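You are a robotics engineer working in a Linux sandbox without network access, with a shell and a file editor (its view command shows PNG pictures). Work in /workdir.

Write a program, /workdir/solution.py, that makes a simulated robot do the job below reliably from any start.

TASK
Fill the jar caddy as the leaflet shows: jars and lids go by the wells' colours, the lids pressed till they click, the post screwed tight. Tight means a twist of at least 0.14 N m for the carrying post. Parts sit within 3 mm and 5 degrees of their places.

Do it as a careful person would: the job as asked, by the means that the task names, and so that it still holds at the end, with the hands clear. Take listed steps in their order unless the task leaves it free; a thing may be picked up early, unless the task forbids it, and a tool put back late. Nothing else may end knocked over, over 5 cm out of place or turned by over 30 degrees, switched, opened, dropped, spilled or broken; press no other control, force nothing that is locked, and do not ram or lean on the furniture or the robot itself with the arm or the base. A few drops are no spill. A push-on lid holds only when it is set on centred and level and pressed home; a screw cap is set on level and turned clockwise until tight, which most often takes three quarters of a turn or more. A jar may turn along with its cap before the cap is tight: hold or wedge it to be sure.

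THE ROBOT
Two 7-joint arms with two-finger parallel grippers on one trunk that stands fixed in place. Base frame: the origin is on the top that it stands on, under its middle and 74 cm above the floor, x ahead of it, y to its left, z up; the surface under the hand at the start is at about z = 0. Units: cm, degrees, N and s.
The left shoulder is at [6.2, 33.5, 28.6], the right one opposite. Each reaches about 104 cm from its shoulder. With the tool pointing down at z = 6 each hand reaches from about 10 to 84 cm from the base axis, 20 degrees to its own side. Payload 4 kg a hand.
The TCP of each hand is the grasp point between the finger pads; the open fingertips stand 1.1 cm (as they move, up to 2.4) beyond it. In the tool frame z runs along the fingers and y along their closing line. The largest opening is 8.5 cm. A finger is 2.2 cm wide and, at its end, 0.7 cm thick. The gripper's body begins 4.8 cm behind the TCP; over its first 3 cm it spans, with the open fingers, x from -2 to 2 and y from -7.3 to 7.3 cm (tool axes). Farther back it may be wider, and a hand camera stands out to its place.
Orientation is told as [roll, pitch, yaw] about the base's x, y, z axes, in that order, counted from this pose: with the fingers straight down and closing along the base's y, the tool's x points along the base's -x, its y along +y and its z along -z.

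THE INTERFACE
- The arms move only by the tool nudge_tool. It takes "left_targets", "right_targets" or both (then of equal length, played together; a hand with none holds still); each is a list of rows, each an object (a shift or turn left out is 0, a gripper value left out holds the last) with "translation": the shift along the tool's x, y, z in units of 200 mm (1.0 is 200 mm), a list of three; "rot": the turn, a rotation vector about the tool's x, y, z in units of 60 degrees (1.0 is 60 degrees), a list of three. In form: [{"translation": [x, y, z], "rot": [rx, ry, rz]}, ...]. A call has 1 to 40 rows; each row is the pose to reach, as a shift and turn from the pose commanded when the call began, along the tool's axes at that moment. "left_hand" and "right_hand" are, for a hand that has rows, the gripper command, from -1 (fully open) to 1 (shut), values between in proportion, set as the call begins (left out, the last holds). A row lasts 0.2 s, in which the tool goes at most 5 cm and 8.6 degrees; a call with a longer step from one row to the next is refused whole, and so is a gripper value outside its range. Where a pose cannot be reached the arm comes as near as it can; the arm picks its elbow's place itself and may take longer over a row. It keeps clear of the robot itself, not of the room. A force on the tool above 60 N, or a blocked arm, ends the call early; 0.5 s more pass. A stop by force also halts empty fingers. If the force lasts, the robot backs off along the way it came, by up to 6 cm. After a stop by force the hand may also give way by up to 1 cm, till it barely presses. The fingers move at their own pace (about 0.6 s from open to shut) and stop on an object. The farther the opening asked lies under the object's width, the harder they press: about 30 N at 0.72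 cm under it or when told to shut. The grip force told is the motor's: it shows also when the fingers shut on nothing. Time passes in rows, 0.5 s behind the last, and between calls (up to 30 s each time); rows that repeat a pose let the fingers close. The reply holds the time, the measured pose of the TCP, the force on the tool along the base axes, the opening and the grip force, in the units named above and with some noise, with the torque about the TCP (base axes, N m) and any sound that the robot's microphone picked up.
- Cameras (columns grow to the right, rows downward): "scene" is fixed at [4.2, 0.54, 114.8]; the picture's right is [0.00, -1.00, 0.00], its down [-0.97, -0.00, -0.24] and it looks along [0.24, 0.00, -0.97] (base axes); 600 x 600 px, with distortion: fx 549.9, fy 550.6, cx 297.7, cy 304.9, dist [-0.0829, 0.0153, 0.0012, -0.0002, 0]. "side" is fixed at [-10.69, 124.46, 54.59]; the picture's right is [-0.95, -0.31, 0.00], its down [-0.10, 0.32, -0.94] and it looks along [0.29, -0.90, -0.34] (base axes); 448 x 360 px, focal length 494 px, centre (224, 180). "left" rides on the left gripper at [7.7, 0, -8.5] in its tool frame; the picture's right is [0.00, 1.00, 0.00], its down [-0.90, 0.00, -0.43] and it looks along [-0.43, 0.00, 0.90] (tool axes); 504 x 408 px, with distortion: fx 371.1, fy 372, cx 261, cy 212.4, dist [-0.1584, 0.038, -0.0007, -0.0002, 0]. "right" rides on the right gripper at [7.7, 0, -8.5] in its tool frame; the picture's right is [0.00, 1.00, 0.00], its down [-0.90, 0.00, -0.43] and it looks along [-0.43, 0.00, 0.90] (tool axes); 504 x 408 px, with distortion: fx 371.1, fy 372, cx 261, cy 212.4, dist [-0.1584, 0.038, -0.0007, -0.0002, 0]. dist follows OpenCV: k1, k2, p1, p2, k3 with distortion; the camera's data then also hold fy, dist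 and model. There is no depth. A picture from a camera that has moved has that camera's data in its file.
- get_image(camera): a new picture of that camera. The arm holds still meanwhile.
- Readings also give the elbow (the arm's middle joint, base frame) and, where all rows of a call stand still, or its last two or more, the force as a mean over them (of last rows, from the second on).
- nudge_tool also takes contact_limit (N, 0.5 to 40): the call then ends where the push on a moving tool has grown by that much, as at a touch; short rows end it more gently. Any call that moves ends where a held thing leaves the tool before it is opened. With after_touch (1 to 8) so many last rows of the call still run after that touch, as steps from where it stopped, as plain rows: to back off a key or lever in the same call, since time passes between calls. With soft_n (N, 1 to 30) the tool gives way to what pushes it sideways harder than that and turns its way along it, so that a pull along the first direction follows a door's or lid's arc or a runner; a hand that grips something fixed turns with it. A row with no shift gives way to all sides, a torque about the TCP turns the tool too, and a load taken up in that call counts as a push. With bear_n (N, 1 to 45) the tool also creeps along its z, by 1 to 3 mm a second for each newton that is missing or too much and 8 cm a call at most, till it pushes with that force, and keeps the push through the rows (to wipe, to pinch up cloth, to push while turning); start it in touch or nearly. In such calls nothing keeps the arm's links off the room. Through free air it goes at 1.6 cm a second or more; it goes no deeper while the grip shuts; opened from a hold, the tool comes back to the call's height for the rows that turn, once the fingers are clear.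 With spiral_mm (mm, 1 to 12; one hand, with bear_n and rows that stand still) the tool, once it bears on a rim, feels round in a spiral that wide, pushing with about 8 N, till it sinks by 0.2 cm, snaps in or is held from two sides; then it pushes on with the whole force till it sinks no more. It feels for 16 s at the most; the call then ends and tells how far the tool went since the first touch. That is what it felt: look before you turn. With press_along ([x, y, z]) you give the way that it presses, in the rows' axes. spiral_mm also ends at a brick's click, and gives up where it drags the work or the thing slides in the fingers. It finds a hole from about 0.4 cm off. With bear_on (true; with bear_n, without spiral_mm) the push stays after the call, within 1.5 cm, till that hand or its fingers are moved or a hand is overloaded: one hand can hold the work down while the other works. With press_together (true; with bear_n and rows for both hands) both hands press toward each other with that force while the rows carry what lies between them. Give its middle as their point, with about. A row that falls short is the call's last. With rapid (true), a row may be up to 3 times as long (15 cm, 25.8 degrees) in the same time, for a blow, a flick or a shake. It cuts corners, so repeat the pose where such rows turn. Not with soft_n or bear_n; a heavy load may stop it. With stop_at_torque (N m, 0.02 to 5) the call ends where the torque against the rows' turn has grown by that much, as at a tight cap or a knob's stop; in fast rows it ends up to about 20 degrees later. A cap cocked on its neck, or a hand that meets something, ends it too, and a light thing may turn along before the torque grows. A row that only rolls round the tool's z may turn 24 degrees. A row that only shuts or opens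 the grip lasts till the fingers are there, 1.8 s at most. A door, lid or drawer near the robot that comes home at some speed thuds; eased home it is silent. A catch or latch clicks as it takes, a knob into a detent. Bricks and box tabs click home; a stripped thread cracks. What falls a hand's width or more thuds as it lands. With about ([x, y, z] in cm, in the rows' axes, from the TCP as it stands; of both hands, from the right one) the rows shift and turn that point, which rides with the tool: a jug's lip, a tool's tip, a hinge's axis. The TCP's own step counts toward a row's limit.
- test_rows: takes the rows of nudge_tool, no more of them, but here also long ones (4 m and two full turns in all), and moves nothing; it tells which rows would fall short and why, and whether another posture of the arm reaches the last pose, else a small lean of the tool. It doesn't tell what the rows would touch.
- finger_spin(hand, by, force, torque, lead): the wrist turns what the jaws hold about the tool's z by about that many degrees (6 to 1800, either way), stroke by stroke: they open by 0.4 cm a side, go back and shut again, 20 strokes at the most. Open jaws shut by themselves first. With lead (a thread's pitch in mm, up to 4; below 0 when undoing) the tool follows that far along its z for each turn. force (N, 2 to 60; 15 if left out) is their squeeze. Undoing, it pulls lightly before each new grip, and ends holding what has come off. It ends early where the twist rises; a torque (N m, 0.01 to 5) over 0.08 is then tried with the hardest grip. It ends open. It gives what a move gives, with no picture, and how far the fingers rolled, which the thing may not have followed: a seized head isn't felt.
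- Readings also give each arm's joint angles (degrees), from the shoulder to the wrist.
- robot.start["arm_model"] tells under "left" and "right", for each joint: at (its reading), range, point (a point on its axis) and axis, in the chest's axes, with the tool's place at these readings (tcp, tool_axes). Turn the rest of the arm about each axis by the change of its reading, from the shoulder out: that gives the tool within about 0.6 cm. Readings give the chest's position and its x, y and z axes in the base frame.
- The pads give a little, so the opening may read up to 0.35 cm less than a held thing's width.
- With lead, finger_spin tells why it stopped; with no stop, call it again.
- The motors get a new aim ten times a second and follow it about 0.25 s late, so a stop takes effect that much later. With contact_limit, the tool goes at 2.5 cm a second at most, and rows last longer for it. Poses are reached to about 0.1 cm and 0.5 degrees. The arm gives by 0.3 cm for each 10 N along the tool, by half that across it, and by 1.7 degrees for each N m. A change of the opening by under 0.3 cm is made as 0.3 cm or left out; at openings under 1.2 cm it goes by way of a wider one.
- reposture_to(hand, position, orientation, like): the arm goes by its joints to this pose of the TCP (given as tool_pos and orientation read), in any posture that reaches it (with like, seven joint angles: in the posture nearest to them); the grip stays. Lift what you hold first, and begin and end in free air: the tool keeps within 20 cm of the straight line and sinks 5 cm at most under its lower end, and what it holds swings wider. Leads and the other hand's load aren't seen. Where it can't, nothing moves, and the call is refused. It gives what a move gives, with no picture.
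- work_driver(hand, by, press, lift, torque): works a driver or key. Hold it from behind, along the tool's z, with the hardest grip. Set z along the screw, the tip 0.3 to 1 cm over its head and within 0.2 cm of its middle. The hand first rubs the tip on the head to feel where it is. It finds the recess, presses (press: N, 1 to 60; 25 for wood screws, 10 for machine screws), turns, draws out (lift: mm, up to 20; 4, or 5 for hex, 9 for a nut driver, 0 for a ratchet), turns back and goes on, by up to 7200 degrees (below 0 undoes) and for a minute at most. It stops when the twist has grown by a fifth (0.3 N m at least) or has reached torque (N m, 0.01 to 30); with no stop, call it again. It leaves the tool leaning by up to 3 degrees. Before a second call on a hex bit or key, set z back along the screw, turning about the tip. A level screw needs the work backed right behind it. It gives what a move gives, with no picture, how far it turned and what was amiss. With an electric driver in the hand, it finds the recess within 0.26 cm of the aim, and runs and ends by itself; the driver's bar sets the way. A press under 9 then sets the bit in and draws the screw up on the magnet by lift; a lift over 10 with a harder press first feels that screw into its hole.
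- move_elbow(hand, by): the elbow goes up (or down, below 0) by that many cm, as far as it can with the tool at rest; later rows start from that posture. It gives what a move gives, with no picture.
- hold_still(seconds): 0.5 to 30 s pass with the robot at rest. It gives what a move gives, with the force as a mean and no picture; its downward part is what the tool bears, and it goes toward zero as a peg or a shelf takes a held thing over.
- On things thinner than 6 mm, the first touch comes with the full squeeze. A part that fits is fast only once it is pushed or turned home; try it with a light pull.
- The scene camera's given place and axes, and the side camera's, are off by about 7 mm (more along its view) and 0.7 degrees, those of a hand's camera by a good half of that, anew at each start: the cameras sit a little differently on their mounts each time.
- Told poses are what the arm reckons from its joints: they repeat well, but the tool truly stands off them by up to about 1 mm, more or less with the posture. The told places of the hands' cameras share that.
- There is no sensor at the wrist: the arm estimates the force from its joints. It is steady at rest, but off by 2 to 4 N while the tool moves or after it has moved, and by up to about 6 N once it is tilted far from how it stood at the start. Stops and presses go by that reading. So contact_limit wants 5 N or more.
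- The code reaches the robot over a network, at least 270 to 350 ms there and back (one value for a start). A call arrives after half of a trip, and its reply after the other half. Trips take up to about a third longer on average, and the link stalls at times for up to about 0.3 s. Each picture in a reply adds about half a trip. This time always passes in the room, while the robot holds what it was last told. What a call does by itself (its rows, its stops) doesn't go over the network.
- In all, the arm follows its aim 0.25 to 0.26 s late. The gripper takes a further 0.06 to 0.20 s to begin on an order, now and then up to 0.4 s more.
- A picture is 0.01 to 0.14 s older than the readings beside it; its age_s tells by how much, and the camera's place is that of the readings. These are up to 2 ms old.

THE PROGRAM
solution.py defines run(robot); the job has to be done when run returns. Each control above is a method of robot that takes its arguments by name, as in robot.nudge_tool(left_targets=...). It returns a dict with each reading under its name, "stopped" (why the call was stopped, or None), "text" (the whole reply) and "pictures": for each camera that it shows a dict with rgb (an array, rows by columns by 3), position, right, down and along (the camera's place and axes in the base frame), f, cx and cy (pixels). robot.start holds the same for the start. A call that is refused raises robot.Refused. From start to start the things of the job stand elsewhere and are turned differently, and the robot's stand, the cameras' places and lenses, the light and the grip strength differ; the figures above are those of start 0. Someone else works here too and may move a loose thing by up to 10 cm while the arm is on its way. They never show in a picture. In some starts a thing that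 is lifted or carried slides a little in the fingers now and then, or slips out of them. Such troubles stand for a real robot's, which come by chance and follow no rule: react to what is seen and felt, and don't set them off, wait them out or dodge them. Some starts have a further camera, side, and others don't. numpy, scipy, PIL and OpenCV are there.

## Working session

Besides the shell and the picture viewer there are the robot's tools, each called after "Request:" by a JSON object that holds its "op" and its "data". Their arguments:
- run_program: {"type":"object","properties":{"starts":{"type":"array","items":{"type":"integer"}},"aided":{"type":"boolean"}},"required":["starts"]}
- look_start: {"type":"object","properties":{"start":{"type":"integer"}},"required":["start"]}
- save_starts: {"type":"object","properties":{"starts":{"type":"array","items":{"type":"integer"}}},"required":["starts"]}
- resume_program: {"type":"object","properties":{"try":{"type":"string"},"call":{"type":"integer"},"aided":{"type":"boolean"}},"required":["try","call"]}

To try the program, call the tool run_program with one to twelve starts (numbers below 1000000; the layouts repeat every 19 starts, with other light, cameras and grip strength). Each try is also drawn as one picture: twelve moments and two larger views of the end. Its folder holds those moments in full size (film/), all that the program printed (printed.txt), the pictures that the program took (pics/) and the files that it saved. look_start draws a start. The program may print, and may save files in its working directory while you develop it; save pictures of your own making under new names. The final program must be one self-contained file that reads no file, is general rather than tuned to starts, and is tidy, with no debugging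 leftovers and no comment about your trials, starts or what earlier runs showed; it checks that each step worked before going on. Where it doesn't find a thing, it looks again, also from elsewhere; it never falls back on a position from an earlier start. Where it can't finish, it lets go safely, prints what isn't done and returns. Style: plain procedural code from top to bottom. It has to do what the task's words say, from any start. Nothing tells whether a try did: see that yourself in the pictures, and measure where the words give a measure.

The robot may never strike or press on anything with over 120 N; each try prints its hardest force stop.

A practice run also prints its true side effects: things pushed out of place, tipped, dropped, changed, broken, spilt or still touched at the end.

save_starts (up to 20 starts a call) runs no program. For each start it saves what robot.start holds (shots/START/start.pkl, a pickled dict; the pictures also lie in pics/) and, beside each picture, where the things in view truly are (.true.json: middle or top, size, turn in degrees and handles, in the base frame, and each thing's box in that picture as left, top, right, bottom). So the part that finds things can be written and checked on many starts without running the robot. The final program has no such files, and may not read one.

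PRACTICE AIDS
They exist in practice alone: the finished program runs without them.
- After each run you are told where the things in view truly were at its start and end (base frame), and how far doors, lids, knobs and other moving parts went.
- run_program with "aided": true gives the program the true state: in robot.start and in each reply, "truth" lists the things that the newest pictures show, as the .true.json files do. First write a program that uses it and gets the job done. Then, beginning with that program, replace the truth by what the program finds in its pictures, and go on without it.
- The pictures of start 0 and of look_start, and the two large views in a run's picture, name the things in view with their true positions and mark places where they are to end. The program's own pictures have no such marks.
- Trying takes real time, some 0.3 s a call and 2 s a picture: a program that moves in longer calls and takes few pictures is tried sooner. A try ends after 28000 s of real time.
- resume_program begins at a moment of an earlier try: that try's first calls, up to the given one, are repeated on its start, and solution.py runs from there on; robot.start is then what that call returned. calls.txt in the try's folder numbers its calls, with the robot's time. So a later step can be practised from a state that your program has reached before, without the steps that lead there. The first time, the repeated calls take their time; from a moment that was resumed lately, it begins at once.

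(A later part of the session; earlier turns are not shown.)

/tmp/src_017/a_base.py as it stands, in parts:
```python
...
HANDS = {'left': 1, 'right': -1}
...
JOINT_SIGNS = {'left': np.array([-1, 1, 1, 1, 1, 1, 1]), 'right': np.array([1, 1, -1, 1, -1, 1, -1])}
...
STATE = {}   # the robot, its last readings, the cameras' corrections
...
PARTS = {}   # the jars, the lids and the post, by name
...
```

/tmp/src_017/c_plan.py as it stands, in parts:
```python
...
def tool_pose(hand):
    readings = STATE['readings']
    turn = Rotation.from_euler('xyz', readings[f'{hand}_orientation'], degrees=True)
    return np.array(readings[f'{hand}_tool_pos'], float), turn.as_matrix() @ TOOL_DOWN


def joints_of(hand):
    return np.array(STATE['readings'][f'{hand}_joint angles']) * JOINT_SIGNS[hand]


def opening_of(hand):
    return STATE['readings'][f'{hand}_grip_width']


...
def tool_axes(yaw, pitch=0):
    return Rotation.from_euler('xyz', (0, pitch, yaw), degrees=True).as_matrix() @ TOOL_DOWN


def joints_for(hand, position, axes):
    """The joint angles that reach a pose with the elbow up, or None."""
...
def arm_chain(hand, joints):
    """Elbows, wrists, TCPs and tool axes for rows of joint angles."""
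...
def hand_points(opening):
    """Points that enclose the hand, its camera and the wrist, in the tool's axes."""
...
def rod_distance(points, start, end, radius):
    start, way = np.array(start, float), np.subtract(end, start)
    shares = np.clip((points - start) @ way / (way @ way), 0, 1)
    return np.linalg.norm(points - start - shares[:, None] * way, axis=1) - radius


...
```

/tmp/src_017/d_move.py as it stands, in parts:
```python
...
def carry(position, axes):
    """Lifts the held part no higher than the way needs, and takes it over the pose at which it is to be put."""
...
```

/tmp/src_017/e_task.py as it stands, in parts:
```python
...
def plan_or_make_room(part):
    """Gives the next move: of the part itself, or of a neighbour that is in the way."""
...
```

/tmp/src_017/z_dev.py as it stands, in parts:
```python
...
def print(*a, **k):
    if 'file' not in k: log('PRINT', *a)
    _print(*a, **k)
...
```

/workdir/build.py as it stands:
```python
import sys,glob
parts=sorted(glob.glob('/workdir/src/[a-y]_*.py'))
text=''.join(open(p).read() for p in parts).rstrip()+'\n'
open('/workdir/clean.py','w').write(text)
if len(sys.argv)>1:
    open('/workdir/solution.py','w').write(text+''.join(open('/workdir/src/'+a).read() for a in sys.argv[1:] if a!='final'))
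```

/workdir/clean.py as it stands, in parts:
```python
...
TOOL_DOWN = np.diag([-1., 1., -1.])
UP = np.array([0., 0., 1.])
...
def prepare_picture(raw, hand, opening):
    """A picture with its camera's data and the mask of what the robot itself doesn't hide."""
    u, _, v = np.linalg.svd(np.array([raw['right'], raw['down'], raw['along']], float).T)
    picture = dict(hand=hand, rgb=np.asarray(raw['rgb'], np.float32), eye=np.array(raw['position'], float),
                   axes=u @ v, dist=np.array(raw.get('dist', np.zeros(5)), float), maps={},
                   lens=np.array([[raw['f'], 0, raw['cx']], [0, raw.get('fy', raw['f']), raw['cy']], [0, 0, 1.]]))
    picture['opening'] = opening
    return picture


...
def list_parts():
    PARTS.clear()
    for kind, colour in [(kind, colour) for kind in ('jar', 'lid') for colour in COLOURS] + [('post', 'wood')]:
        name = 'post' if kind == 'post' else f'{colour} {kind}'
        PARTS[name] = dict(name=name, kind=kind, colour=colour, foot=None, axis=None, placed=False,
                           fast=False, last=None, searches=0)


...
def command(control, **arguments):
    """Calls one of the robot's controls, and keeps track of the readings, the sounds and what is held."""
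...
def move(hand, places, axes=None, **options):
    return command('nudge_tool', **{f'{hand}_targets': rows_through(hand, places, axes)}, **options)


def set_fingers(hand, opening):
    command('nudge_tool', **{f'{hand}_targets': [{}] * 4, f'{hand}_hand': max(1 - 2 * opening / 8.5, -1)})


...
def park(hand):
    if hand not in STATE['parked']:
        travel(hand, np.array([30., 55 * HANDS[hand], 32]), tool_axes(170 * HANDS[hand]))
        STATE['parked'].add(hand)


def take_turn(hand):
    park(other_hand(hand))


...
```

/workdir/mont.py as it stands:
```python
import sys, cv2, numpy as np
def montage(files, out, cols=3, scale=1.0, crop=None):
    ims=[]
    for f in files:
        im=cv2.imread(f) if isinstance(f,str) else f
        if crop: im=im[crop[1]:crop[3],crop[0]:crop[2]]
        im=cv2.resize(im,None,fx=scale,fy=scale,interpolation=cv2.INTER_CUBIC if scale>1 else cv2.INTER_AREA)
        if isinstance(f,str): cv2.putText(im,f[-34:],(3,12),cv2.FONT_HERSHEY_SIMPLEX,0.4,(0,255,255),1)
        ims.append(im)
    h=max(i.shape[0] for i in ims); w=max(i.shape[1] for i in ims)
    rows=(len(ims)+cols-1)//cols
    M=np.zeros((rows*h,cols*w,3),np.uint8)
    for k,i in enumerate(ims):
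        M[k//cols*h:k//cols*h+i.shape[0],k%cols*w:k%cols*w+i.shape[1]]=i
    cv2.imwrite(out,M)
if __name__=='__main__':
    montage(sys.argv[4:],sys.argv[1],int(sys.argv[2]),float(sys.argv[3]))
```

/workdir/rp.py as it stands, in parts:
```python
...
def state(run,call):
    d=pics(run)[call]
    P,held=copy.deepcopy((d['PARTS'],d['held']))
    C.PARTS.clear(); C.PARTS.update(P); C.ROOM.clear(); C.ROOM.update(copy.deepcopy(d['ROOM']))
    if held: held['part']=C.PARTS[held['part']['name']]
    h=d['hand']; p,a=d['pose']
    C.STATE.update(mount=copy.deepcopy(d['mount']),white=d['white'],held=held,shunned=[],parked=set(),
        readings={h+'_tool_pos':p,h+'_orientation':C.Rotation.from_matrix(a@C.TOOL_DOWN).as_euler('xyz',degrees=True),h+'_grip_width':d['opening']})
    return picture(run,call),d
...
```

```bash
cd /workdir; sed -n 176,196p runs/016_start30/log.txt | cut -c1-220; echo; sed -n 222,238p runs/016_start30/log.txt | cut -c1-220; echo; sed -n 342,360p runs/016_start30/log.txt | cut -c1-220; echo; sed -n 168,196p runs/016_start4/log.txt | cut -c1-220; echo;  sed -n 226,240p runs/016_start4/log.txt | cut -c1-220; echo; sed -n 164,178p runs/016_start26/log.txt | cut -c1-220; cat w4.py; cat t9.py
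```

```text
515 1132.8 PRINT the teal jar slipped out
522 1162.1   caddy 0.60 [ 0.02 -0.   -0.01]
522 1162.1   find [('teal jar', array([34.23, 44.66,  2.9 ]))]
522 1162.1 PLAN teal jar left 62 to [34.   44.97  0.8 ] [0. 0. 1.] from [34.23 44.66  2.9 ] [-0.79  0.61  0.  ] room 0.9/5.7 4.0
525 1170.4   track teal jar 0.93 [-0.01  0.06  0.  ] err [-0.06 -0.05  0.  ] tilt 90/90
529 1178.6   carry from [30.76 47.4   3.82]
531 1180.1 !! reposture_to reposture_to was refused: it found no way there; nothing moved None
531 1180.1 PRINT reposture_to was refused: it found no way there; nothing moved
531 1180.1   carry from [30.75 47.4  11.29]
533 1181.7 !! reposture_to reposture_to was refused: it found no way there; nothing moved None
533 1181.7 PRINT reposture_to was refused: it found no way there; nothing moved
533 1181.7   carry from [30.76 47.39 11.24]
535 1183.2 !! reposture_to reposture_to was refused: it found no way there; nothing moved None
535 1183.2 PRINT reposture_to was refused: it found no way there; nothing moved
535 1183.2   carry from [30.76 47.39 11.24]
538 1192.2   held z 20.2 [-0.06 -0.    0.04] 0.0 w 4.17 err [ 0.03 -0.1  -0.05] tilt 0/0
540 1199.5   feel 0.02 True [1.9, 2.0, 0.7]
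543 1205.5 PLAN teal jar left 0 final from [42.97 58.4   0.  ] [0. 0. 1.] room 5.3/6.4 1.2
546 1211.3   track teal jar 0.85 [-0.05 -0.02  0.  ] err [-0.08 -0.12  0.  ] tilt 0/0
550 1219.4   carry from [43.03 58.42  4.64]
553 1226.2   held z 14.4 [0.04 0.   0.03] 0.8 w 4.2 err [-0.02 -0.11  0.04] tilt 1/0

611 1365.7   feel 0.02 True [-1.2, -0.9, -1.4]
620 1400.2   caddy 0.97 [0.   0.03 0.01]
620 1400.2   inspected
620 1400.2 PLAN yellow jar left -50 to [35.5  31.48  0.8 ] [0. 0. 1.] from [33.44 29.32  2.88] [0.71 0.71 0.  ] room 1.4/6.4 2.3
623 1413.1   track yellow jar 1.04 [-0.08 -0.07  0.  ] err [-0.12 -0.12 -0.02] tilt 90/90
627 1421.6   carry from [36.52 32.49  3.75]
629 1423.0 !! reposture_to reposture_to was refused: it found no way there; nothing moved None
629 1423.0 PRINT reposture_to was refused: it found no way there; nothing moved
629 1423.0   carry from [36.56 32.47 11.06]
631 1424.6 !! reposture_to reposture_to was refused: it found no way there; nothing moved None
631 1424.6 PRINT reposture_to was refused: it found no way there; nothing moved
631 1424.6   carry from [36.56 32.45 11.12]
634 1436.7   held z 12.8 [-0.15  0.   -0.03] 0.6 w 4.11 err [0.09 0.08 0.02] tilt 0/0
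636 1443.0   feel 0.04 True [-1.0, -0.3, -1.5]
639 1449.7 PLAN yellow jar left 0 final from [40.08 29.97  0.8 ] [0. 0. 1.] room 5.3/6.4 1.1
643 1459.0   track yellow jar 0.97 [-0.07 -0.08  0.  ] err [-0.08 -0.11  0.  ] tilt 0/0
647 1467.0   carry from [40.08 29.91  5.48]

994 2438.9 PRINT the black lid slipped out
1002 2467.9   caddy 0.93 [0.05 0.08 0.12]
1002 2467.9   find [('black lid', array([27.71, -5.66,  1.6 ]))]
1002 2467.9 PLAN black lid right 134 to [ 33.07 -14.07   3.07] [-0.71  0.71  0.  ] from [27.71 -5.66  1.6 ] [ 0.  0. -1.] room -0.3/6.0 1.8
1005 2480.3   track black lid 0.76 [0.09 0.08 0.  ] err [0.1  0.22 0.  ] tilt 180/180
1009 2489.2   carry from [28.26 -6.39  2.74]
1011 2490.8 !! reposture_to reposture_to was refused: it found no way there; nothing moved None
1011 2490.8 PRINT reposture_to was refused: it found no way there; nothing moved
1011 2490.8   carry from [28.26 -6.42  9.84]
1013 2492.7 !! reposture_to reposture_to was refused: it found no way there; nothing moved None
1013 2492.7 PRINT reposture_to was refused: it found no way there; nothing moved
1013 2492.7   carry from [28.27 -6.42  9.81]
1015 2494.6 !! reposture_to reposture_to was refused: it found no way there; nothing moved None
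1015 2494.6 PRINT reposture_to was refused: it found no way there; nothing moved
1015 2494.6   carry from [28.33 -6.4  11.55]
1017 2496.5 !! reposture_to reposture_to was refused: it found no way there; nothing moved None
1017 2496.5 PRINT reposture_to was refused: it found no way there; nothing moved
1017 2496.5 PLAN black lid right -122 to [ 33.07 -14.07   3.07] [-0.71  0.71  0.  ] from [27.91 -5.51 10.46] [ 0. -0. -1.] room 1.6/6.7 1.6
1018 2503.0    nudge_tool {'right_hand': -0.5764705882352941} thud None [28.3, -6.39, 11.51] [-1.2, -1.9, -1.4]  

435 1094.4 PRINT the orange lid slipped out
443 1121.5   caddy 0.90 [0.01 0.04 0.01]
443 1121.5   find [('orange lid', array([ 40.73, -24.11,   2.4 ]))]
443 1121.5 PLAN orange lid right -134 to [ 38.5  -28.5    3.04] [0. 1. 0.] from [ 40.73 -24.11   2.4 ] [ 0.  0. -1.] room 1.1/6.7 0.8
446 1138.2   track orange lid 0.86 [-0.03  0.    0.  ] 
450 1146.6   carry from [ 41.   -25.02   3.48]
452 1147.9 !! reposture_to reposture_to was refused: it found no way there; nothing moved None
452 1147.9 PRINT reposture_to was refused: it found no way there; nothing moved
452 1147.9   carry from [ 40.98 -25.04   6.99]
454 1149.5 !! reposture_to reposture_to was refused: it found no way there; nothing moved None
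454 1149.5 PRINT reposture_to was refused: it found no way there; nothing moved
454 1149.5   carry from [ 41.04 -25.09   8.45]
457 1160.3   held z 7.5 [-0.02 -0.   -0.05] 0.1 w 4.51 
459 1166.8   feel -0.03 True [-0.1, -2.9, 1.5]
462 1172.3 PLAN orange lid right 46 to [ 38.5 -27.7   0.8] [0. 0. 1.] from [ 39.04 -28.31   3.07] [-0.71  0.71  0.  ] room 2.0/6.7 1.1
463 1175.0 PRINT there is no free way
463 1175.0 PLAN orange lid left 46 to [ 38.5 -27.7   0.8] [0. 0. 1.] from [ 39.04 -28.31   3.07] [-0.71  0.71  0.  ] room 2.0/6.7 1.1
469 1193.0   track orange lid 0.79 [-0.17  0.08  0.  ] 
469 1193.0   track black lid 0.50 [-0.05  0.04  0.  ] err [-0.02  0.13  0.  ] tilt 0/0
469 1193.0   track purple lid 0.36 [-0.09  0.06  0.  ] err [-0.03  0.16  0.  ] tilt 0/0
473 1202.1   carry from [ 36.99 -26.34   4.11]
475 1204.0 !! reposture_to reposture_to was refused: it found no way there; nothing moved None
475 1204.0 PRINT reposture_to was refused: it found no way there; nothing moved
475 1204.0   carry from [ 36.99 -26.4   13.52]
478 1213.6   held z 17.4 [-0.05  0.    0.03] 0.1 w 4.51 
480 1219.7   feel 0.20 True [-0.9, 1.8, 4.7]
483 1225.3 PLAN blue lid right -22 final from [ 22.96 -27.72   0.8 ] [0. 0. 1.] room 1.1/6.7 1.1
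489 1239.2   track blue lid 0.93 [ 0.   -0.02  0.  ] err [0.06 0.05 0.  ] tilt 0/0
493 1247.2   carry from [ 23.18 -27.62   3.57]

574 1424.0   feel 0.08 True [-1.1, -1.6, 2.1]
575 1426.5    nudge_tool {'bear_n': 45} snap None [30.54, -7.7, 10.22] [-5.0, -8.2, 44.3]  
586 1458.4   caddy 0.95 [0.02 0.13 0.07]
586 1458.4   inspected
586 1458.4 PLAN post right -55 to [ 35.5  -21.68   0.8 ] [0. 0. 1.] from [ 39.32 -37.88   1.93] [ 0.39 -0.92 -0.02] room 0.8/3.4 3.8
590 1472.5   track post 0.99 [-0.14 -0.04  0.  ] 
594 1480.7   carry from [ 41.63 -43.91   3.36]
596 1482.0 !! reposture_to reposture_to was refused: it found no way there; nothing moved None
596 1482.0 PRINT reposture_to was refused: it found no way there; nothing moved
596 1482.0   carry from [ 41.64 -43.9    7.56]
598 1487.8 DROP post [ 45.   -27.87   9.  ] [-0.88 -0.47  0.08]
600 1492.5   LOST post [ 36.27 -32.61   9.87]
600 1492.5 !! nudge_tool the post slipped out None
600 1492.5 PRINT the post slipped out
608 1517.3   caddy 0.69 [ 0.04 -0.03 -0.06]

439 1009.0    nudge_tool {'bear_n': 45} snap None [34.09, 12.7, 10.23] [-5.0, -12.4, 45.4]  
451 1044.2   caddy 0.95 [ 0.03  0.03 -0.03]
451 1044.2   inspected
451 1044.2 PLAN post left -55 to [ 37.   -28.66   0.8 ] [0. 0. 1.] from [ 47.88 -44.03   1.08] [-0.79  0.59  0.16] room 0.7/3.4 1.8
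454 1050.9   track post 0.91 [0.01 0.04 0.  ] 
458 1059.1   carry from [ 43.05 -40.33   3.68]
460 1060.8 !! reposture_to reposture_to was refused: it found no way there; nothing moved None
460 1060.8 PRINT reposture_to was refused: it found no way there; nothing moved
460 1060.8   carry from [ 43.05 -40.34  13.94]
462 1064.5 DROP post [ 47.61 -40.03  11.22] [-0.85  0.51  0.15]
464 1069.0   LOST post [ 39.06 -35.04  12.62]
464 1069.0 !! nudge_tool the post slipped out None
464 1069.0 PRINT the post slipped out
473 1099.6   caddy 0.33 [-0.03 -0.01 -0.  ]
473 1099.6   find [('post', array([ 47.21, -43.64,   1.08]))]
from rp import *
def setarm(h,p,R):
    C.STATE['readings'].update({h+'_joint angles':C.joints_for(h,p,R)*C.JOINT_SIGNS[h],h+'_grip_width':8.5})
for run,call,name,lean,stop in (('015_start1',348,'blue lid',-12,[34.88,-15.82,15.84]),('015_start2',281,'teal lid',None,None)):
    call=max(c for c in pics(run) if c<=call+3)
    pic,d=state(run,call); h=d['hand']; p=C.PARTS[name]
    for g,s in C.HANDS.items(): setarm(g,np.array([30.,55*s,32]),C.tool_axes(170*s))
    L=[l for l in open(f'runs/{run}/log.txt') if 'LOST '+name in l][0]; stop=np.array(L.split('[')[1].split(']')[0].split(),float)
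    pl=C.plan_move(p,.45); print(pl['hand'],h,pl['grip']['lean'],pl['pick']['axes'][:,0],d['pose'][1][:,0])
    a=pl['pick']['joints'][2]; b=pl['put']['joints'][2]
    pos,ax=C.arm_chain(h,np.linspace(a,b,200))[2:]; g=pl['grip']; m=pos+ax@(g['foot']+.8*g['axis'])
    k=np.linalg.norm(m-stop,axis=1).argmin(); print(k,m[k],stop,m[0],m[-1],m[:,2].min(),m[:,2].max(), 'line',m[0]+(m[-1]-m[0])*((stop-m[0])@(m[-1]-m[0]))/np.sum((m[-1]-m[0])**2))
from t2 import *
def setarm(h,p,R):
    C.STATE['readings'].update({h+'_joint angles':C.joints_for(h,p,R)*C.JOINT_SIGNS[h],h+'_grip_width':8.5})
def one(st):
    parts,room=pickle.load(open('world.pkl','rb'))[st]; C.PARTS.clear(); C.PARTS.update(parts); C.ROOM.update(room)
    C.STATE.update(readings={},shunned=[],held=None); out=f'{st} '; t=time.time()
    for h,s in C.HANDS.items(): setarm(h,np.array([30.,55*s,32]),C.tool_axes(170*s))
    for p in C.PARTS.values():
        for k in range(4):
            try: m,pl=C.plan_or_make_room(p)
            except C.Trouble as e: out+=f'[[{e}]] '; break
            odd=not pl['final'] or m is not p or min(pl['pick']['room'],pl['put']['room'])<.6 or (pl['hand']=='left')!=(p['kind']=='jar') or p['kind']=='post' or pl['pick']['opening']<pl['grip']['width']+2
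            if odd: out+=f"[{m['name']} {pl['hand'][0]}{pl['grip']['lean']} {'F' if pl['final'] else 'U' if pl['axis'][2]>.9 else 'L'} {pl['pick']['room']:.1f}/{pl['pick']['opening']} {pl['put']['room']:.1f}] "
            m.update(foot=pl['foot'],axis=pl['axis'],placed=pl['final'])
            if p['placed']: break
        else: out+='[[LOOP]] '
    return out+f'{time.time()-t:.0f}s'
if __name__=='__main__':
    from multiprocessing import Pool
    for o in Pool(2).imap(one,[int(a) for a in sys.argv[1:]] or STARTS): print(o)
```

```bash
cd /workdir; cat > x1.py <<'E'
from rp import *
def setarm(h,p,R):
    C.STATE['readings'].update({h+'_joint angles':C.joints_for(h,p,R)*C.JOINT_SIGNS[h],h+'_grip_width':8.5})
def dev(h,a,b):
    pos=C.arm_chain(h,np.linspace(a,b,60))[2]
    return f"off line {C.rod_distance(pos,pos[0],pos[-1],0).max():.1f} sink {min(pos[0,2],pos[-1,2])-pos[:,2].min():.1f} minz {pos[:,2].min():.1f} dj {b-a} a {a}"
for run,call,name in (('016_start30',525,'teal jar'),('016_start30',623,'yellow jar'),('016_start30',1005,'black lid'),('016_start4',446,'orange lid'),('016_start4',469,'orange lid'),('016_start4',590,'post'),('016_start26',454,'post')):
    pic,d=state(run,call); h=d['hand']; p=C.PARTS[name]
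    for g,s in C.HANDS.items(): setarm(g,np.array([30.,55*s,32]),C.tool_axes(170*s))
    m,pl=C.plan_or_make_room(p); print(run,call,pl['hand'],h,pl['grip']['lean'],pl['foot'],pl['pick']['axes'][:,2],d['pose'][1][:,2])
    a=pl['pick']['joints'][2]; b=pl['put']['joints'][2]
    print('   ',dev(h,a,b))
E
python x1.py
```

```text
016_start30 525 left left 62 [34.   44.97  0.8 ] [ 0.37 -0.29 -0.88] [ 0.37 -0.29 -0.88]
    off line 0.4 sink 0.0 minz 17.0 dj [ -7.89  36.99   0.   -38.58  11.46  47.47 213.35] a [ 60.23  11.43   0.   132.77 -39.27  47.28 -52.07]
016_start30 623 left left -50 [35.5  31.48  0.8 ] [-0.45 -0.45 -0.77] [-0.45 -0.45 -0.77]
    off line 7.9 sink 2.3 minz 14.7 dj [ -66.49   -7.64    0.     29.67   66.43  -18.62 -137.56] a [ 16.92  35.48   0.    99.28 -17.79  82.14 160.28]
016_start30 1005 right right 134 [ 33.07 -14.07   3.07] [-0.29  0.66 -0.69] [-0.3   0.66 -0.69]
    off line 0.7 sink 0.0 minz 17.0 dj [  -7.19    8.43    0.    -21.24  -24.11   17.75 -181.55] a [ 11.15  25.14   0.   128.51  57.08  56.6   31.19]
016_start4 446 right right -134 [ 38.5  -28.5    3.04] [-0.18  0.7  -0.69] [-0.18  0.7  -0.69]
    off line 0.2 sink 0.0 minz 17.0 dj [-10.61  -5.81   0.    10.38   2.72  -6.74 179.21] a [ -18.44   34.2     0.    108.12   39.23   72.02 -147.5 ]
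016_start4 469 right left 58 [ 38.5 -27.7   0.8] [ 0.22 -0.53 -0.82] [ 0.5  -0.49 -0.72]
    off line 9.2 sink 3.3 minz 13.7 dj [-64.94  24.42   0.   -27.1   71.47  33.17 -89.29] a [ 42.97  21.38   0.   122.55 -39.82  57.04 -67.93]
016_start4 590 right right -55 [ 35.5  -21.68   0.8 ] [-0.23  0.54 -0.81] [-0.23  0.54 -0.81]
    off line 1.0 sink 0.4 minz 16.6 dj [  4.73  -6.68   0.    38.25  32.99 -17.35 173.21] a [ -32.65   38.77    0.     89.32   19.49   83.44 -153.54]
016_start26 454 left left -55 [ 37.   -28.66   0.8 ] [ 0.35 -0.26 -0.9 ] [ 0.35 -0.25 -0.9 ]
    off line 6.1 sink 5.8 minz 11.2 dj [ 27.45 -13.83   0.    50.81 -77.96  -5.2  -29.36] a [-68.08  68.12   0.    20.72  13.89  69.44 -33.56]
```

```bash
cd /workdir; cat > x1.py <<'E'
from rp import *
def setarm(h,p,R,w=8.5):
    C.STATE['readings'].update({h+'_joint angles':C.joints_for(h,p,R)*C.JOINT_SIGNS[h],h+'_grip_width':w,h+'_tool_pos':p,h+'_orientation':C.Rotation.from_matrix(R@C.TOOL_DOWN).as_euler('xyz',degrees=True)})
def dev(h,a,b):
    pos,ax=C.arm_chain(h,np.linspace(a,b,60))[2:]
    low=(pos[:,None]+C.hand_points(4.2)@np.swapaxes(ax,1,2))[...,2].min(1)
    return f"off line {C.rod_distance(pos,pos[0],pos[-1],0).max():.1f} sink {min(pos[0,2],pos[-1,2])-pos[:,2].min():.1f} minz {pos[:,2].min():.1f} low {low[0]:.1f} {low.min():.1f} {low[-1]:.1f} dj {b-a} a {a}"
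out=[]
def cmd(control,**k):
    h=k['hand']; p=np.array(k['position']); R=C.Rotation.from_euler('xyz',k['orientation'],degrees=True).as_matrix()@C.TOOL_DOWN
    a=C.joints_of(h); r=C.STATE['readings']
    print('   ',C.tool_pose(h)[0],p,dev(h,a,C.joints_for(h,p,R)))
    out.append((dict(hand=h,position=list(map(float,r[h+'_tool_pos'])),orientation=list(map(float,r[h+'_orientation'])),like=list(map(float,r[h+'_joint angles']))),k))
    setarm(h,p,R,r[h+'_grip_width']); return {}
C.command=cmd
C.move=lambda h,pl,**k: setarm(h,pl[-1],C.tool_pose(h)[1],C.opening_of(h))
for run,call,name in (('016_start30',525,'teal jar'),('016_start30',623,'yellow jar'),('016_start30',1005,'black lid'),('016_start4',446,'orange lid'),('016_start4',590,'post'),('016_start26',454,'post')):
    pic,d=state(run,call); h=d['hand']; p=C.PARTS[name]
    for g,s in C.HANDS.items(): setarm(g,np.array([30.,55*s,32]),C.tool_axes(170*s))
    m,pl=C.plan_or_make_room(p); print(run,call,pl['hand'],h,pl['grip']['lean'],pl['foot'])
    setarm(h,pl['pick']['position'],pl['pick']['axes'],pl['grip']['width']); C.STATE['held']=dict(hand=h,part=p,grip=pl['grip'])
    C.carry(pl['put']['position'],pl['put']['axes'])
print(repr(out),file=open('/tmp/cases.txt','w'))
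E
python x1.py
```

```text
016_start30 525 left left 62 [34.   44.97  0.8 ]
    [30.77 47.33 11.21] [34.09 45.85 12.67] off line 1.6 sink 0.0 minz 11.2 low 8.7 8.2 10.7 dj [ -7.89  32.03   0.   -42.99  22.86  53.31 200.55] a [ 60.23  21.24   0.   137.33 -50.56  37.02 -36.94]
016_start30 623 left left -50 [35.5  31.48  0.8 ]
    [36.66 32.54 11.12] [35.23 30.76 12.84] off line 8.6 sink 1.3 minz 9.8 low 8.7 6.2 10.4 dj [ -66.49   -6.83    0.     28.75   70.62  -15.87 -147.7 ] a [ 16.92  41.63   0.   101.66 -18.34  74.03 162.98]
016_start30 1005 right right 134 [ 33.07 -14.07   3.07]
    [28.11 -6.53  9.96] [ 33.81 -14.82  10.55] off line 1.0 sink 0.0 minz 10.0 low 7.6 6.8 8.2 dj [  -7.19    4.28    0.    -21.58  -31.66   16.39 -171.58] a [ 11.15  36.94   0.   131.05  66.61  49.78  15.39]
016_start4 446 right right -134 [ 38.5  -28.5    3.04]
    [ 40.98 -25.04   6.96] [ 38.5  -29.56   7.5 ] off line 0.2 sink 0.0 minz 7.0 low 4.6 3.5 5.2 dj [-10.61  -4.78   0.    10.94   5.37  -7.17 176.33] a [ -18.44   46.73    0.    110.38   43.52   60.89 -158.14]
016_start4 590 right right -55 [ 35.5  -21.68   0.8 ]
    [ 41.84 -43.78   7.54] [ 35.49 -23.23  10.69] off line 1.0 sink 0.0 minz 7.5 low 5.1 4.6 7.1 dj [  4.73  -5.12   0.    35.74  36.96 -12.23 166.9 ] a [ -32.65   47.79    0.     92.88   20.44   71.62 -157.93]
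016_start26 454 left left -55 [ 37.   -28.66   0.8 ]
    [ 43.04 -40.4   15.39] [ 37.83 -27.34  18.19] off line 6.5 sink 4.6 minz 10.8 low 12.9 7.7 14.6 dj [ 27.45 -14.85   0.    47.57 -77.67  -1.79 -29.95] a [-68.08  68.14   0.    23.58  14.17  66.63 -34.32]
```

```bash
cd /workdir; python - <<'E'
cases=open('/tmp/cases.txt').read()
src=open('clean.py').read()+f'''
CASES={cases}
def run(robot):
    STATE.update(robot=robot, readings=dict(robot.start), heard='', held=None, parked=set(), shunned=[], mount={{hand: np.zeros(6) for hand in HANDS}}, white={{}})
    list_parts()
    for h in HANDS: park(h); set_fingers(h,4.2)
    def go(k,dz):
        try:
            r=command('reposture_to',**dict(k,position=(np.array(k['position'])+dz*UP).tolist())); return 'ok '+str(r['stopped'])+' %.1f'%np.linalg.norm(tool_pose(k['hand'])[0]-k['position']-dz*UP)+' t=%s'%r['time_s']
        except Trouble as e: return str(e)[13:]
    for n,(a,b) in enumerate(CASES):
        h=a['hand']; take_turn(h); STATE['parked'].discard(h)
        for dz in (10,6,3,0):
            s=go(a,14); move(h,[np.array(a['position'])+dz*UP]); j=joints_of(h)
            r=go(b,dz); print(n,dz,'start',s,'->',r, np.round(joints_of(h)-j))
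            if not r.startswith('ok'):
                jb=joints_for(h,np.array(b['position'])+dz*UP,Rotation.from_euler('xyz',b['orientation'],degrees=True).as_matrix()@TOOL_DOWN)
                for t in (.33,.67,1):
                    jj=j+t*(jb-j); p,ax=(v[0] for v in arm_chain(h,jj)[2:])
                    print('    split',t,go(dict(hand=h,position=p.tolist(),orientation=Rotation.from_matrix(ax@TOOL_DOWN).as_euler('xyz',degrees=True).tolist(),like=(jj*JOINT_SIGNS[h]).tolist()),0))
            move(h,[tool_pose(h)[0]+10*UP])
'''
open('solution.py','w').write(src)
E
```

```text
(no output)
```

Request:
{"op": "run_program", "data": {"starts": [0], "aided": true}}

```text
start 0: the program ran to its end; ended at 486 s after 102 calls; force stops 0; side effects: none; picture: runs/018_start0/film.png
truly, at the start (base frame, cm): jar caddy middle [34.9, -2.3, 2.3], turned -14.0 degrees; caper jar middle [40.4, 33.8, 3.8], turned 103.0 degrees; pistachio jar middle [43.2, 27.6, 3.8], turned -102.0 degrees; lemon zest jar middle [26.2, 46.5, 2.1], turned -8.0 degrees; chilli jar middle [34.7, 19.0, 3.8], turned -171.0 degrees; garlic jar middle [17.0, 27.5, 3.0], turned 83.0 degrees; pepper jar middle [46.2, 16.8, 3.8], turned -90.0 degrees; salt jar middle [37.0, 27.2, 3.8], turned -90.0 degrees; cumin jar middle [28.0, 18.7, 3.8], turned -90.0 degrees; teal lid middle [40.1, -44.1, 1.6], turned -22.0 degrees; green lid middle [28.0, -35.3, 1.6], turned -71.0 degrees; yellow lid middle [47.3, -33.0, 1.6], turned -115.0 degrees; red lid middle [28.0, -23.7, 1.6], turned 90.0 degrees; purple lid middle [43.6, -21.7, 1.6], turned 108.0 degrees; black lid middle [37.0, -23.7, 1.6], turned 90.0 degrees; blue lid middle [15.9, -30.3, 0.8], turned -5.0 degrees
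truly, at the end (base frame, cm): jar caddy middle [34.9, -2.3, 2.3], turned -14.0 degrees; caper jar middle [31.8, 33.8, 3.8], turned 118.0 degrees; pistachio jar middle [43.2, 27.6, 3.8], turned -102.0 degrees; lemon zest jar middle [26.2, 46.5, 2.1], turned -8.0 degrees; chilli jar middle [34.7, 19.0, 3.8], turned -171.0 degrees; garlic jar middle [17.0, 27.5, 3.0], turned 83.0 degrees; pepper jar middle [46.2, 16.8, 3.8], turned -90.0 degrees; salt jar middle [37.0, 27.2, 3.8], turned -90.0 degrees; cumin jar middle [28.0, 18.7, 3.8], turned -90.0 degrees; teal lid middle [40.1, -44.1, 1.6], turned -22.0 degrees; green lid middle [28.0, -35.3, 1.6], turned -71.0 degrees; yellow lid middle [47.3, -33.0, 1.6], turned -115.0 degrees; red lid middle [28.0, -23.7, 1.6], turned 90.0 degrees; purple lid middle [43.6, -21.7, 1.6], turned 108.0 degrees; black lid middle [37.0, -23.7, 1.6], turned 90.0 degrees; blue lid middle [15.9, -30.3, 0.8], turned -5.0 degrees
0 10 start ok None 0.0 t=21.4 -> ok None 0.0 t=34.1 [ 16.  38. -30. -37.  11.  42. 210.]
0 6 start ok None 0.0 t=47.3 -> ok None 0.1 t=60.0 [  6.  36. -18. -39.  15.  45. 206.]
0 3 start ok None 0.0 t=73.4 -> ok None 0.0 t=86.1 [  3.  34. -14. -41.  20.  48. 201.]
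0 0 start ok None 0.1 t=99.6 -> ok None 0.0 t=112.4 [  1.  32. -12. -43.  26.  50. 196.]
1 10 start ok None 0.1 t=116.2 -> ok None 0.0 t=124.3 [ -75.  -14.   13.   29.   57.  -13. -119.]
1 6 start ok None 0.0 t=132.2 -> ok None 0.0 t=141.0 [ -72.  -11.   10.   29.   61.  -14. -129.]
1 3 start ok None 0.0 t=149.3 -> ok None 0.1 t=158.6 [ -73.  -10.   10.   29.   63.  -14. -136.]
1 0 start ok None 0.0 t=166.9 -> ok None 0.1 t=176.8 [ -75.   -8.   13.   29.   64.  -14. -141.]
2 10 start ok None 0.0 t=189.1 -> ok None 0.0 t=200.2 [ -29.    9.   29.  -22.  -28.   11. -175.]
2 6 start ok None 0.1 t=211.6 -> ok None 0.0 t=222.8 [ -23.    7.   22.  -22.  -30.   10. -172.]
2 3 start ok None 0.0 t=234.5 -> ok None 0.1 t=245.6 [ -21.    5.   19.  -22.  -33.    9. -170.]
2 0 start ok None 0.0 t=257.4 -> ok None 0.1 t=268.4 [ -22.    3.   20.  -22.  -37.    6. -165.]
3 10 start ok None 0.1 t=272.1 -> ok None 0.0 t=283.2 [ -8.  -6.  -5.  10.   4.  -4. 178.]
3 6 start ok None 0.1 t=295.1 -> ok None 0.1 t=306.3 [ -6.  -6.  -7.  11.   6.  -4. 174.]
3 3 start ok None 0.1 t=317.9 -> ok None 0.0 t=329.2 [ -6.  -6.  -7.  11.   8.  -4. 174.]
3 0 start ok None 0.0 t=340.7 -> ok None 0.0 t=352.1 [ -7.  -5.  -6.  12.   9.  -5. 172.]
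4 10 start ok None 0.1 t=363.6 -> ok None 0.1 t=374.5 [ 13. -13. -13.  37.  36. -11. 172.]
4 6 start ok None 0.1 t=386.7 -> ok None 0.1 t=397.5 [ 12. -10. -12.  37.  38. -11. 168.]
4 3 start ok None 0.1 t=409.4 -> ok None 0.0 t=420.2 [ 11.  -8. -10.  36.  40. -11. 165.]
4 0 start ok None 0.1 t=431.7 -> ok None 0.0 t=442.5 [ 11.  -6. -10.  36.  43. -10. 161.]
5 10 start was refused: it found no way there; nothing moved -> ok None 0.0 t=461.2 [ 16. -20.  25.  64. -83. -39. -26.]
5 6 start was refused: it found no way there; nothing moved -> ok None 0.0 t=469.1 [  4. -28.  -0.  58.  -5. -11.  29.]
5 3 start was refused: it found no way there; nothing moved -> ok None 0.0 t=476.8 [  5. -26.  -2.  55.  -4. -11.  28.]
5 0 start was refused: it found no way there; nothing moved -> ok None 0.0 t=484.4 [  6. -25.  -4.  53.  -4. -11.  28.]
```

```bash
cd /workdir; python build.py z_dev.py; grep -n "PLAN\|PRINT\|DROP" runs/016_start30/log.txt | cut -c1-200 | sed -n '1,14p;36,50p'; echo; grep -n "PLAN\|PRINT\|DROP" runs/016_start21/log.txt | cut -c1-200 | tail -22; cat t10.py t2.py | head -70
```

```text
3:52 145.8 PLAN red jar left 0 final from [39.54 29.34  0.8 ] [0. 0. 1.] room 1.4/6.4 1.2
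9:66 206.4 PLAN yellow jar left -12 final from [23.65 49.75  0.8 ] [0. 0. 1.] room 2.9/6.4 1.4
12:75 227.9 DROP yellow jar [29.48 41.62 14.15] [0.27 0.52 0.81]
16:77 232.4 PRINT the yellow jar slipped out
19:84 258.3 PLAN yellow jar left 90 to [33.38 29.35  2.88] [0.71 0.71 0.  ] from [28.84 43.16  2.9 ] [0.48 0.88 0.  ] room 0.7/6.4 2.6
24:98 290.5 PLAN yellow jar left 90 to [33.38 29.35  2.88] [0.71 0.71 0.  ] from [33.46 29.34  2.88] [0.71 0.71 0.  ] room 2.6/6.4 2.6
29:112 317.9 PLAN yellow jar left 90 to [33.38 29.35  2.88] [0.71 0.71 0.  ] from [33.36 29.35  2.88] [0.71 0.71 0.  ] room 2.6/6.4 2.6
34:126 345.9 PLAN yellow jar left 90 to [33.38 29.35  2.88] [0.71 0.71 0.  ] from [33.42 29.38  2.88] [0.71 0.71 0.  ] room 2.6/6.4 2.6
39:140 374.2 PLAN yellow jar left 90 to [33.38 29.35  2.88] [0.71 0.71 0.  ] from [33.42 29.34  2.88] [0.71 0.71 0.  ] room 2.6/6.4 2.6
44:154 402.0 PLAN yellow jar left 90 to [33.38 29.35  2.88] [0.71 0.71 0.  ] from [33.36 29.33  2.88] [0.71 0.71 0.  ] room 2.6/6.4 2.6
49:168 430.4 PLAN yellow jar left 90 to [33.38 29.35  2.88] [0.71 0.71 0.  ] from [33.38 29.29  2.88] [0.71 0.71 0.  ] room 2.6/6.4 2.6
54:182 458.4 PLAN yellow jar left 90 to [33.38 29.35  2.88] [0.71 0.71 0.  ] from [33.45 29.39  2.88] [0.71 0.71 0.  ] room 2.6/6.4 2.6
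59:196 485.9 PLAN yellow jar left 90 to [33.38 29.35  2.88] [0.71 0.71 0.  ] from [33.36 29.38  2.88] [0.71 0.71 0.  ] room 2.6/6.4 2.6
64:210 513.8 PLAN yellow jar left 90 to [33.38 29.35  2.88] [0.71 0.71 0.  ] from [33.39 29.37  2.88] [0.71 0.71 0.  ] room 2.6/6.4 2.6
173:513 1128.2 DROP teal jar [39.62 42.21 13.38] [-0.01 -0.06  1.  ]
176:515 1132.8 PRINT the teal jar slipped out
179:522 1162.1 PLAN teal jar left 62 to [34.   44.97  0.8 ] [0. 0. 1.] from [34.23 44.66  2.9 ] [-0.79  0.61  0.  ] room 0.9/5.7 4.0
183:531 1180.1 PRINT reposture_to was refused: it found no way there; nothing moved
186:533 1181.7 PRINT reposture_to was refused: it found no way there; nothing moved
189:535 1183.2 PRINT reposture_to was refused: it found no way there; nothing moved
193:543 1205.5 PLAN teal jar left 0 final from [42.97 58.4   0.  ] [0. 0. 1.] room 5.3/6.4 1.2
199:557 1238.0 PLAN orange jar left -35 final from [19.11 29.24  0.  ] [0. 0. 1.] room 3.2/6.4 1.0
205:571 1274.6 PLAN blue jar left 0 final from [42.33 39.63  0.8 ] [0. 0. 1.] room 2.3/6.4 1.2
211:585 1304.4 PLAN black jar left 0 final from [46.73 30.95  0.8 ] [0. 0. 1.] room 2.7/6.4 1.1
217:599 1333.6 PLAN purple jar left -22 final from [23.83 41.34  0.8 ] [0. 0. 1.] room 7.1/6.4 1.2
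225:620 1400.2 PLAN yellow jar left -50 to [35.5  31.48  0.8 ] [0. 0. 1.] from [33.44 29.32  2.88] [0.71 0.71 0.  ] room 1.4/6.4 2.3
229:629 1423.0 PRINT reposture_to was refused: it found no way there; nothing moved
232:631 1424.6 PRINT reposture_to was refused: it found no way there; nothing moved
236:639 1449.7 PLAN yellow jar left 0 final from [40.08 29.97  0.8 ] [0. 0. 1.] room 5.3/6.4 1.1

184:470 1169.3 PLAN black lid right 58 to [ 35.5  -13.59   0.8 ] [0. 0. 1.] from [ 34.55 -14.19   3.07] [-0.71  0.71  0.  ] room 0.8/6.7 1.1
189:486 1208.4 PLAN black lid right 0 final from [ 35.45 -13.66   0.8 ] [0. 0. 1.] room 1.3/6.7 1.2
197:507 1250.5 PLAN purple lid right 0 final from [ 46.1  -14.04   1.03] [-0.1   0.15  0.98] room 1.3/6.7 1.2
200:516 1267.2 DROP purple lid [45.48 -4.93 14.72] [-0.25  0.31  0.92]
203:518 1271.5 PRINT the purple lid slipped out
207:525 1295.5 PRINT there is no way to take the purple lid
210:560 1411.6 PRINT there is no way to take the purple lid
213:618 1603.9 PRINT there is no way to take the purple lid
214:618 1603.9 PRINT the purple lid wasn't found
220:632 1692.6 PRINT there is no way to take the purple lid
223:666 1798.2 PRINT there is no way to take the purple lid
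226:724 1990.7 PRINT there is no way to take the purple lid
227:724 1990.7 PRINT the purple lid wasn't found
231:730 2046.7 PRINT there is no way to take the purple lid
235:770 2169.1 PLAN post right -90 to [ 39.05 -20.57   1.95] [0.71 0.71 0.06] from [ 51.75 -37.75   1.1 ] [-0.83 -0.55  0.07] room 1.5/3.4 2.4
240:779 2217.7 PRINT the post slipped out
243:787 2247.9 PLAN post right 90 to [ 39.05 -20.54   1.95] [0.71 0.71 0.06] from [ 50.91 -32.53   1.86] [-0.77  0.64  0.07] room 2.5/5.6 2.5
246:796 2272.6 DROP post [ 45.51 -29.52   7.61] [-0.01  0.98  0.19]
249:798 2277.2 PRINT the post slipped out
252:806 2301.1 PLAN post right -55 to [ 41.5  -16.56   0.8 ] [0. 0. 1.] from [ 45.83 -28.71   1.9 ] [0.01 1.   0.07] room 1.4/3.4 2.2
257:820 2340.3 PLAN post right 0 final from [ 41.45 -16.54   0.8 ] [0. 0. 1.] room 8.3/5.6 4.1
268:850 2537.2 PRINT Not done: purple lid
from t9 import *
def one(st):
    parts,room=pickle.load(open('world.pkl','rb'))[st]; C.PARTS.clear(); C.PARTS.update(parts); C.ROOM.update(room)
    C.STATE.update(readings={},shunned=[],held=None); out=f'{st} '; t=time.time(); rng=np.random.default_rng(st)
    for h,s in C.HANDS.items(): setarm(h,np.array([30.,55*s,32]),C.tool_axes(170*s))
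    for p in C.PARTS.values():
        if p['kind']!='post' and rng.random()<.25 and p['axis'][2]>.99:
            L=C.SHAPES[p['kind']]['solids'][0][1]; p.update(foot=p['foot']+L*C.UP,axis=-C.UP); out+=f"[{p['name']}:"
            for k in range(6):
                try: m,pl=C.plan_or_make_room(p)
                except C.Trouble as e: out+=f'[[{e}]] '; break
                out+=f" {m['name'] if m is not p else ''}{pl['hand'][0]}{pl['grip']['lean']}{'F' if pl['final'] else 'U' if pl['axis'][2]>.9 else 'L'} {pl['pick']['room']:.1f}/{pl['put']['room']:.1f}"
                m.update(foot=pl['foot'],axis=pl['axis'],placed=pl['final'])
                if p['placed']: break
            else: out+='[[LOOP]] '
            out+='] '
        p.update(foot=C.seat_of(p),axis=C.UP,placed=True)
    return out+f'{time.time()-t:.0f}s'
if __name__=='__main__':
    from multiprocessing import Pool
    for o in Pool(2).imap(one,[int(a) for a in sys.argv[1:]] or STARTS[:10]): print(o)
from t1 import *
from mont import montage
JAR=dict(zip(C.COLOURS,['chilli','lemon zest','pistachio','caper','cumin','salt','pepper','garlic']))
def tname(p): return JAR[p['colour']]+' jar' if p['kind']=='jar' else p['name']
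def overlay(pic,parts=None,s=1):
    im=cv2.resize(np.uint8(pic['rgb'][:,:,::-1]),None,fx=s,fy=s,interpolation=cv2.INTER_CUBIC)
    def dots(X,c):
        for u in C.project(pic,X):
            if abs(u).max()<2000: cv2.circle(im,tuple(np.int32(((u+.5)*s-.5)*16)),8 if s<2 else 16,c,-1,cv2.LINE_AA,4)
    for p in (C.PARTS.values() if parts is None else parts):
        if p['foot'] is not None: dots(C.part_outline(p,p['foot'],p['axis'],C.camera_pose(pic)[0])[0],(255,255,0))
    for m in C.ROOM.get('mats',[]): dots(C.from_flat(m,C.box_points((-13.85,-12.95,.8),(13.85,12.95,.8),1)[(abs(C.box_points((-13.85,-12.95,.8),(13.85,12.95,.8),1)[:,:2])>[13.8,12.9]).any(1)]),(0,255,0))
    if 'leaflet' in C.ROOM: dots(C.from_flat(C.ROOM['leaflet'],[(.25,y,.43) for y in range(-21,22)]+[(.5*t,y,.866*t) for t in range(30) for y in (-21,21)]),(0,0,255))
    return im
def one(st):
    L,P=setup(st); T={t['name']:t for p in L for t in p['truth']}
    room,mount=pickle.load(open('room.pkl','rb'))[st]; C.ROOM.update(room); C.STATE['mount']=mount; C.list_parts()
    S=[p for p in P if p['tag']=='s']; t=time.time(); C.find_parts(S,.45); out=f'{st} {time.time()-t:.0f}s '; E=[]
    for n,p in C.PARTS.items():
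        if p['foot'] is None: out+=f"[{n} MISSING {p.get('score',0):.2f}] "; continue
        tl=C.angle_between(p['axis'],C.UP); tr=T.get(tname(p)); sc=1; bad=sc<.75
        e=None
        if tr:
            e=p['foot']+p['axis']*C.SHAPES[p['kind']]['solids'][0][1]/2-tr['centre']; E.append(np.r_[e,tl-tr['tilt'],p['kind']=='jar']); bad|=abs(e).max()>.4 or abs(tl-tr['tilt'])>7; e=e.round(1)
        if bad: out+=f"[{n} {sc} e{e} tilt {tl:.0f}/{tr and tr['tilt']}] "
    cv2.imwrite(f'v/o{st}.png',np.hstack([overlay(P[i]) for i in (5,7,14,17)]))
    return out,E
if __name__=='__main__':
    from multiprocessing import Pool
    E=[]
    for o,e in Pool(2).imap(one,[int(a) for a in sys.argv[1:]] or STARTS): print(o); E+=e
    E=np.array(E)
    for k in (0,1): print(np.median(E[E[:,4]==k],0),np.percentile(abs(E[E[:,4]==k]),90,0))
```

```bash
cd /workdir; grep -n "PLAN\|PRINT\|DROP\|find" runs/016_start30/log.txt | cut -c1-200 | sed -n '62,100p'; cat ed.py; cat m.py
```

```text
284:759 1750.0 PLAN teal lid right 0 final from [ 39.05 -34.52   0.8 ] [0. 0. 1.] room 1.3/6.7 1.2
292:780 1792.1 PLAN orange lid right -12 final from [ 34.5  -21.62   0.8 ] [0. 0. 1.] room 1.1/6.7 2.1
294:788 1809.6 PRINT the fingers didn't get hold of the orange lid
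295:789 1811.5 PLAN orange lid right -12 final from [ 34.54 -21.45   0.8 ] [0. 0. 1.] room 1.1/6.7 2.1
297:792 1814.7 PLAN orange lid right 90 to [ 37.7  -17.95   3.08] [1. 0. 0.] from [ 40.53 -16.7    3.1 ] [ 0.25 -0.97  0.  ] room 0.4/6.7 3.3
299:795 1825.0 PLAN orange lid right 12 final from [ 41.1  -16.18   0.8 ] [0. 0. 1.] room 1.1/6.7 1.5
310:814 1866.5 DROP orange lid [45.53 14.89 12.23] [0.44 0.19 0.88]
313:816 1871.0 PRINT the orange lid slipped out
315:825 1902.3   find [('orange lid', None)]
316:859 1997.2   find [('orange lid', array([39.69, 13.54,  5.4 ]))]
318:859 1997.2 PRINT there is no way to take the orange lid
319:917 2184.3   find [('orange lid', array([38.66, 13.33,  7.41]))]
320:917 2184.3 PLAN orange lid left -12 final from [38.66 13.33  7.41] [0.5  0.14 0.85] room 1.0/6.7 1.7
323:921 2224.6 PRINT there is no way to take the orange lid
324:921 2224.6 PRINT the orange lid wasn't found
326:928 2250.5   find [('orange lid', None)]
327:961 2341.8   find [('orange lid', array([39.7 , 13.53,  5.4 ]))]
328:961 2341.8 PLAN blue lid left -12 final from [ 11.7  -21.39   0.  ] [0. 0. 1.] room 1.1/6.7 1.2
336:983 2415.9 PLAN black lid left 0 final from [ 32.   -13.04   0.8 ] [0. 0. 1.] room 1.3/6.7 1.7
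339:992 2434.5 DROP black lid [37.45 -6.22 12.45] [0.2  0.53 0.83]
342:994 2438.9 PRINT the black lid slipped out
344:1002 2467.9   find [('black lid', array([27.71, -5.66,  1.6 ]))]
345:1002 2467.9 PLAN black lid right 134 to [ 33.07 -14.07   3.07] [-0.71  0.71  0.  ] from [27.71 -5.66  1.6 ] [ 0.  0. -1.] room -0.3/6.0 1.8
349:1011 2490.8 PRINT reposture_to was refused: it found no way there; nothing moved
352:1013 2492.7 PRINT reposture_to was refused: it found no way there; nothing moved
355:1015 2494.6 PRINT reposture_to was refused: it found no way there; nothing moved
358:1017 2496.5 PRINT reposture_to was refused: it found no way there; nothing moved
359:1017 2496.5 PLAN black lid right -122 to [ 33.07 -14.07   3.07] [-0.71  0.71  0.  ] from [27.91 -5.51 10.46] [ 0. -0. -1.] room 1.6/6.7 1.6
361:1021 2516.9 PLAN black lid right -46 to [ 37.  -13.5   0.8] [0. 0. 1.] from [35.32 -7.53 15.41] [-0.94  0.26  0.24] room 2.1/6.7 1.1
362:1024 2534.3 PLAN black lid right 46 to [ 35.5 -13.5   0.8] [0. 0. 1.] from [29.47 -5.89 23.63] [ 0.94 -0.26 -0.24] room 4.3/6.7 1.1
363:1027 2543.1 PLAN black lid right -134 to [ 38.5  -14.3    3.04] [0. 1. 0.] from [37.87 -9.95 27.68] [-0.12  0.3  -0.95] room 21.2/6.7 0.8
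364:1030 2553.4 PLAN black lid right -46 to [19. -6.  0.] [0. 0. 1.] from [36.59 -6.21 35.8 ] [ 0.32 -0.9  -0.29] room 18.2/6.7 0.9
365:1033 2570.3 PLAN black lid right 46 to [ 31.  -13.5   0.8] [0. 0. 1.] from [ 39.82 -15.07  39.73] [-0.32  0.9   0.3 ] room 14.4/6.7 1.1
366:1036 2578.5 PLAN black lid right -134 to [ 38.5  -14.3    3.04] [0. 1. 0.] from [ 36.29 -10.15  47.95] [ 0.14  0.39 -0.91] room 1.2/6.7 0.8
367:1039 2591.5 PLAN black lid right 90 to [25.    8.2   2.24] [0. 1. 0.] from [31.35 -8.01 55.07] [ 0.65 -0.74 -0.18] room 20.6/6.7 1.0
369:1042 2601.6 PRINT there is no way to take the black lid
def sub(f,a,b):
    f='/workdir/src/'+f; s=open(f).read(); assert s.count(a)==1,(f,a,s.count(a)); open(f,'w').write(s.replace(a,b))
def fn(f,name,new):
    """replace a top-level function"""
    import re
    f='/workdir/src/'+f; s=open(f).read(); i=s.index(f'\ndef {name}(')+1
    m=re.search(r'\n\n\n(?=\S)',s[i:]); j=i+m.start() if m else len(s.rstrip())
    new=new.strip('\n')
    open(f,'w').write(s[:i]+new+s[j:] if new else s[:i]+s[j:].lstrip('\n'))
# montage of chosen pictures: run:call[:name[:half]]
from rp import *
ims=[]
for a in sys.argv[2:]:
    run,c,*rest=a.split(':'); run=run if '_' in run else RUN+'_start'+run if (RUN:=os.environ.get('R')) else run
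    c=min(k for k in pics(run) if k>=int(c)); pic,d=state(run,c)
    items=[(p,p['foot'],p['axis']) for p in C.PARTS.values() if p['foot'] is not None and not p['placed']]
    im=overlay(pic,items)
    cv2.putText(im,f"{run[4:]} {c} {pic['eye'].round()}",(3,16),0,.55,(0,255,255),2); ims.append(im)
montage(ims,'v/a.png',int(sys.argv[1]),.8)
```

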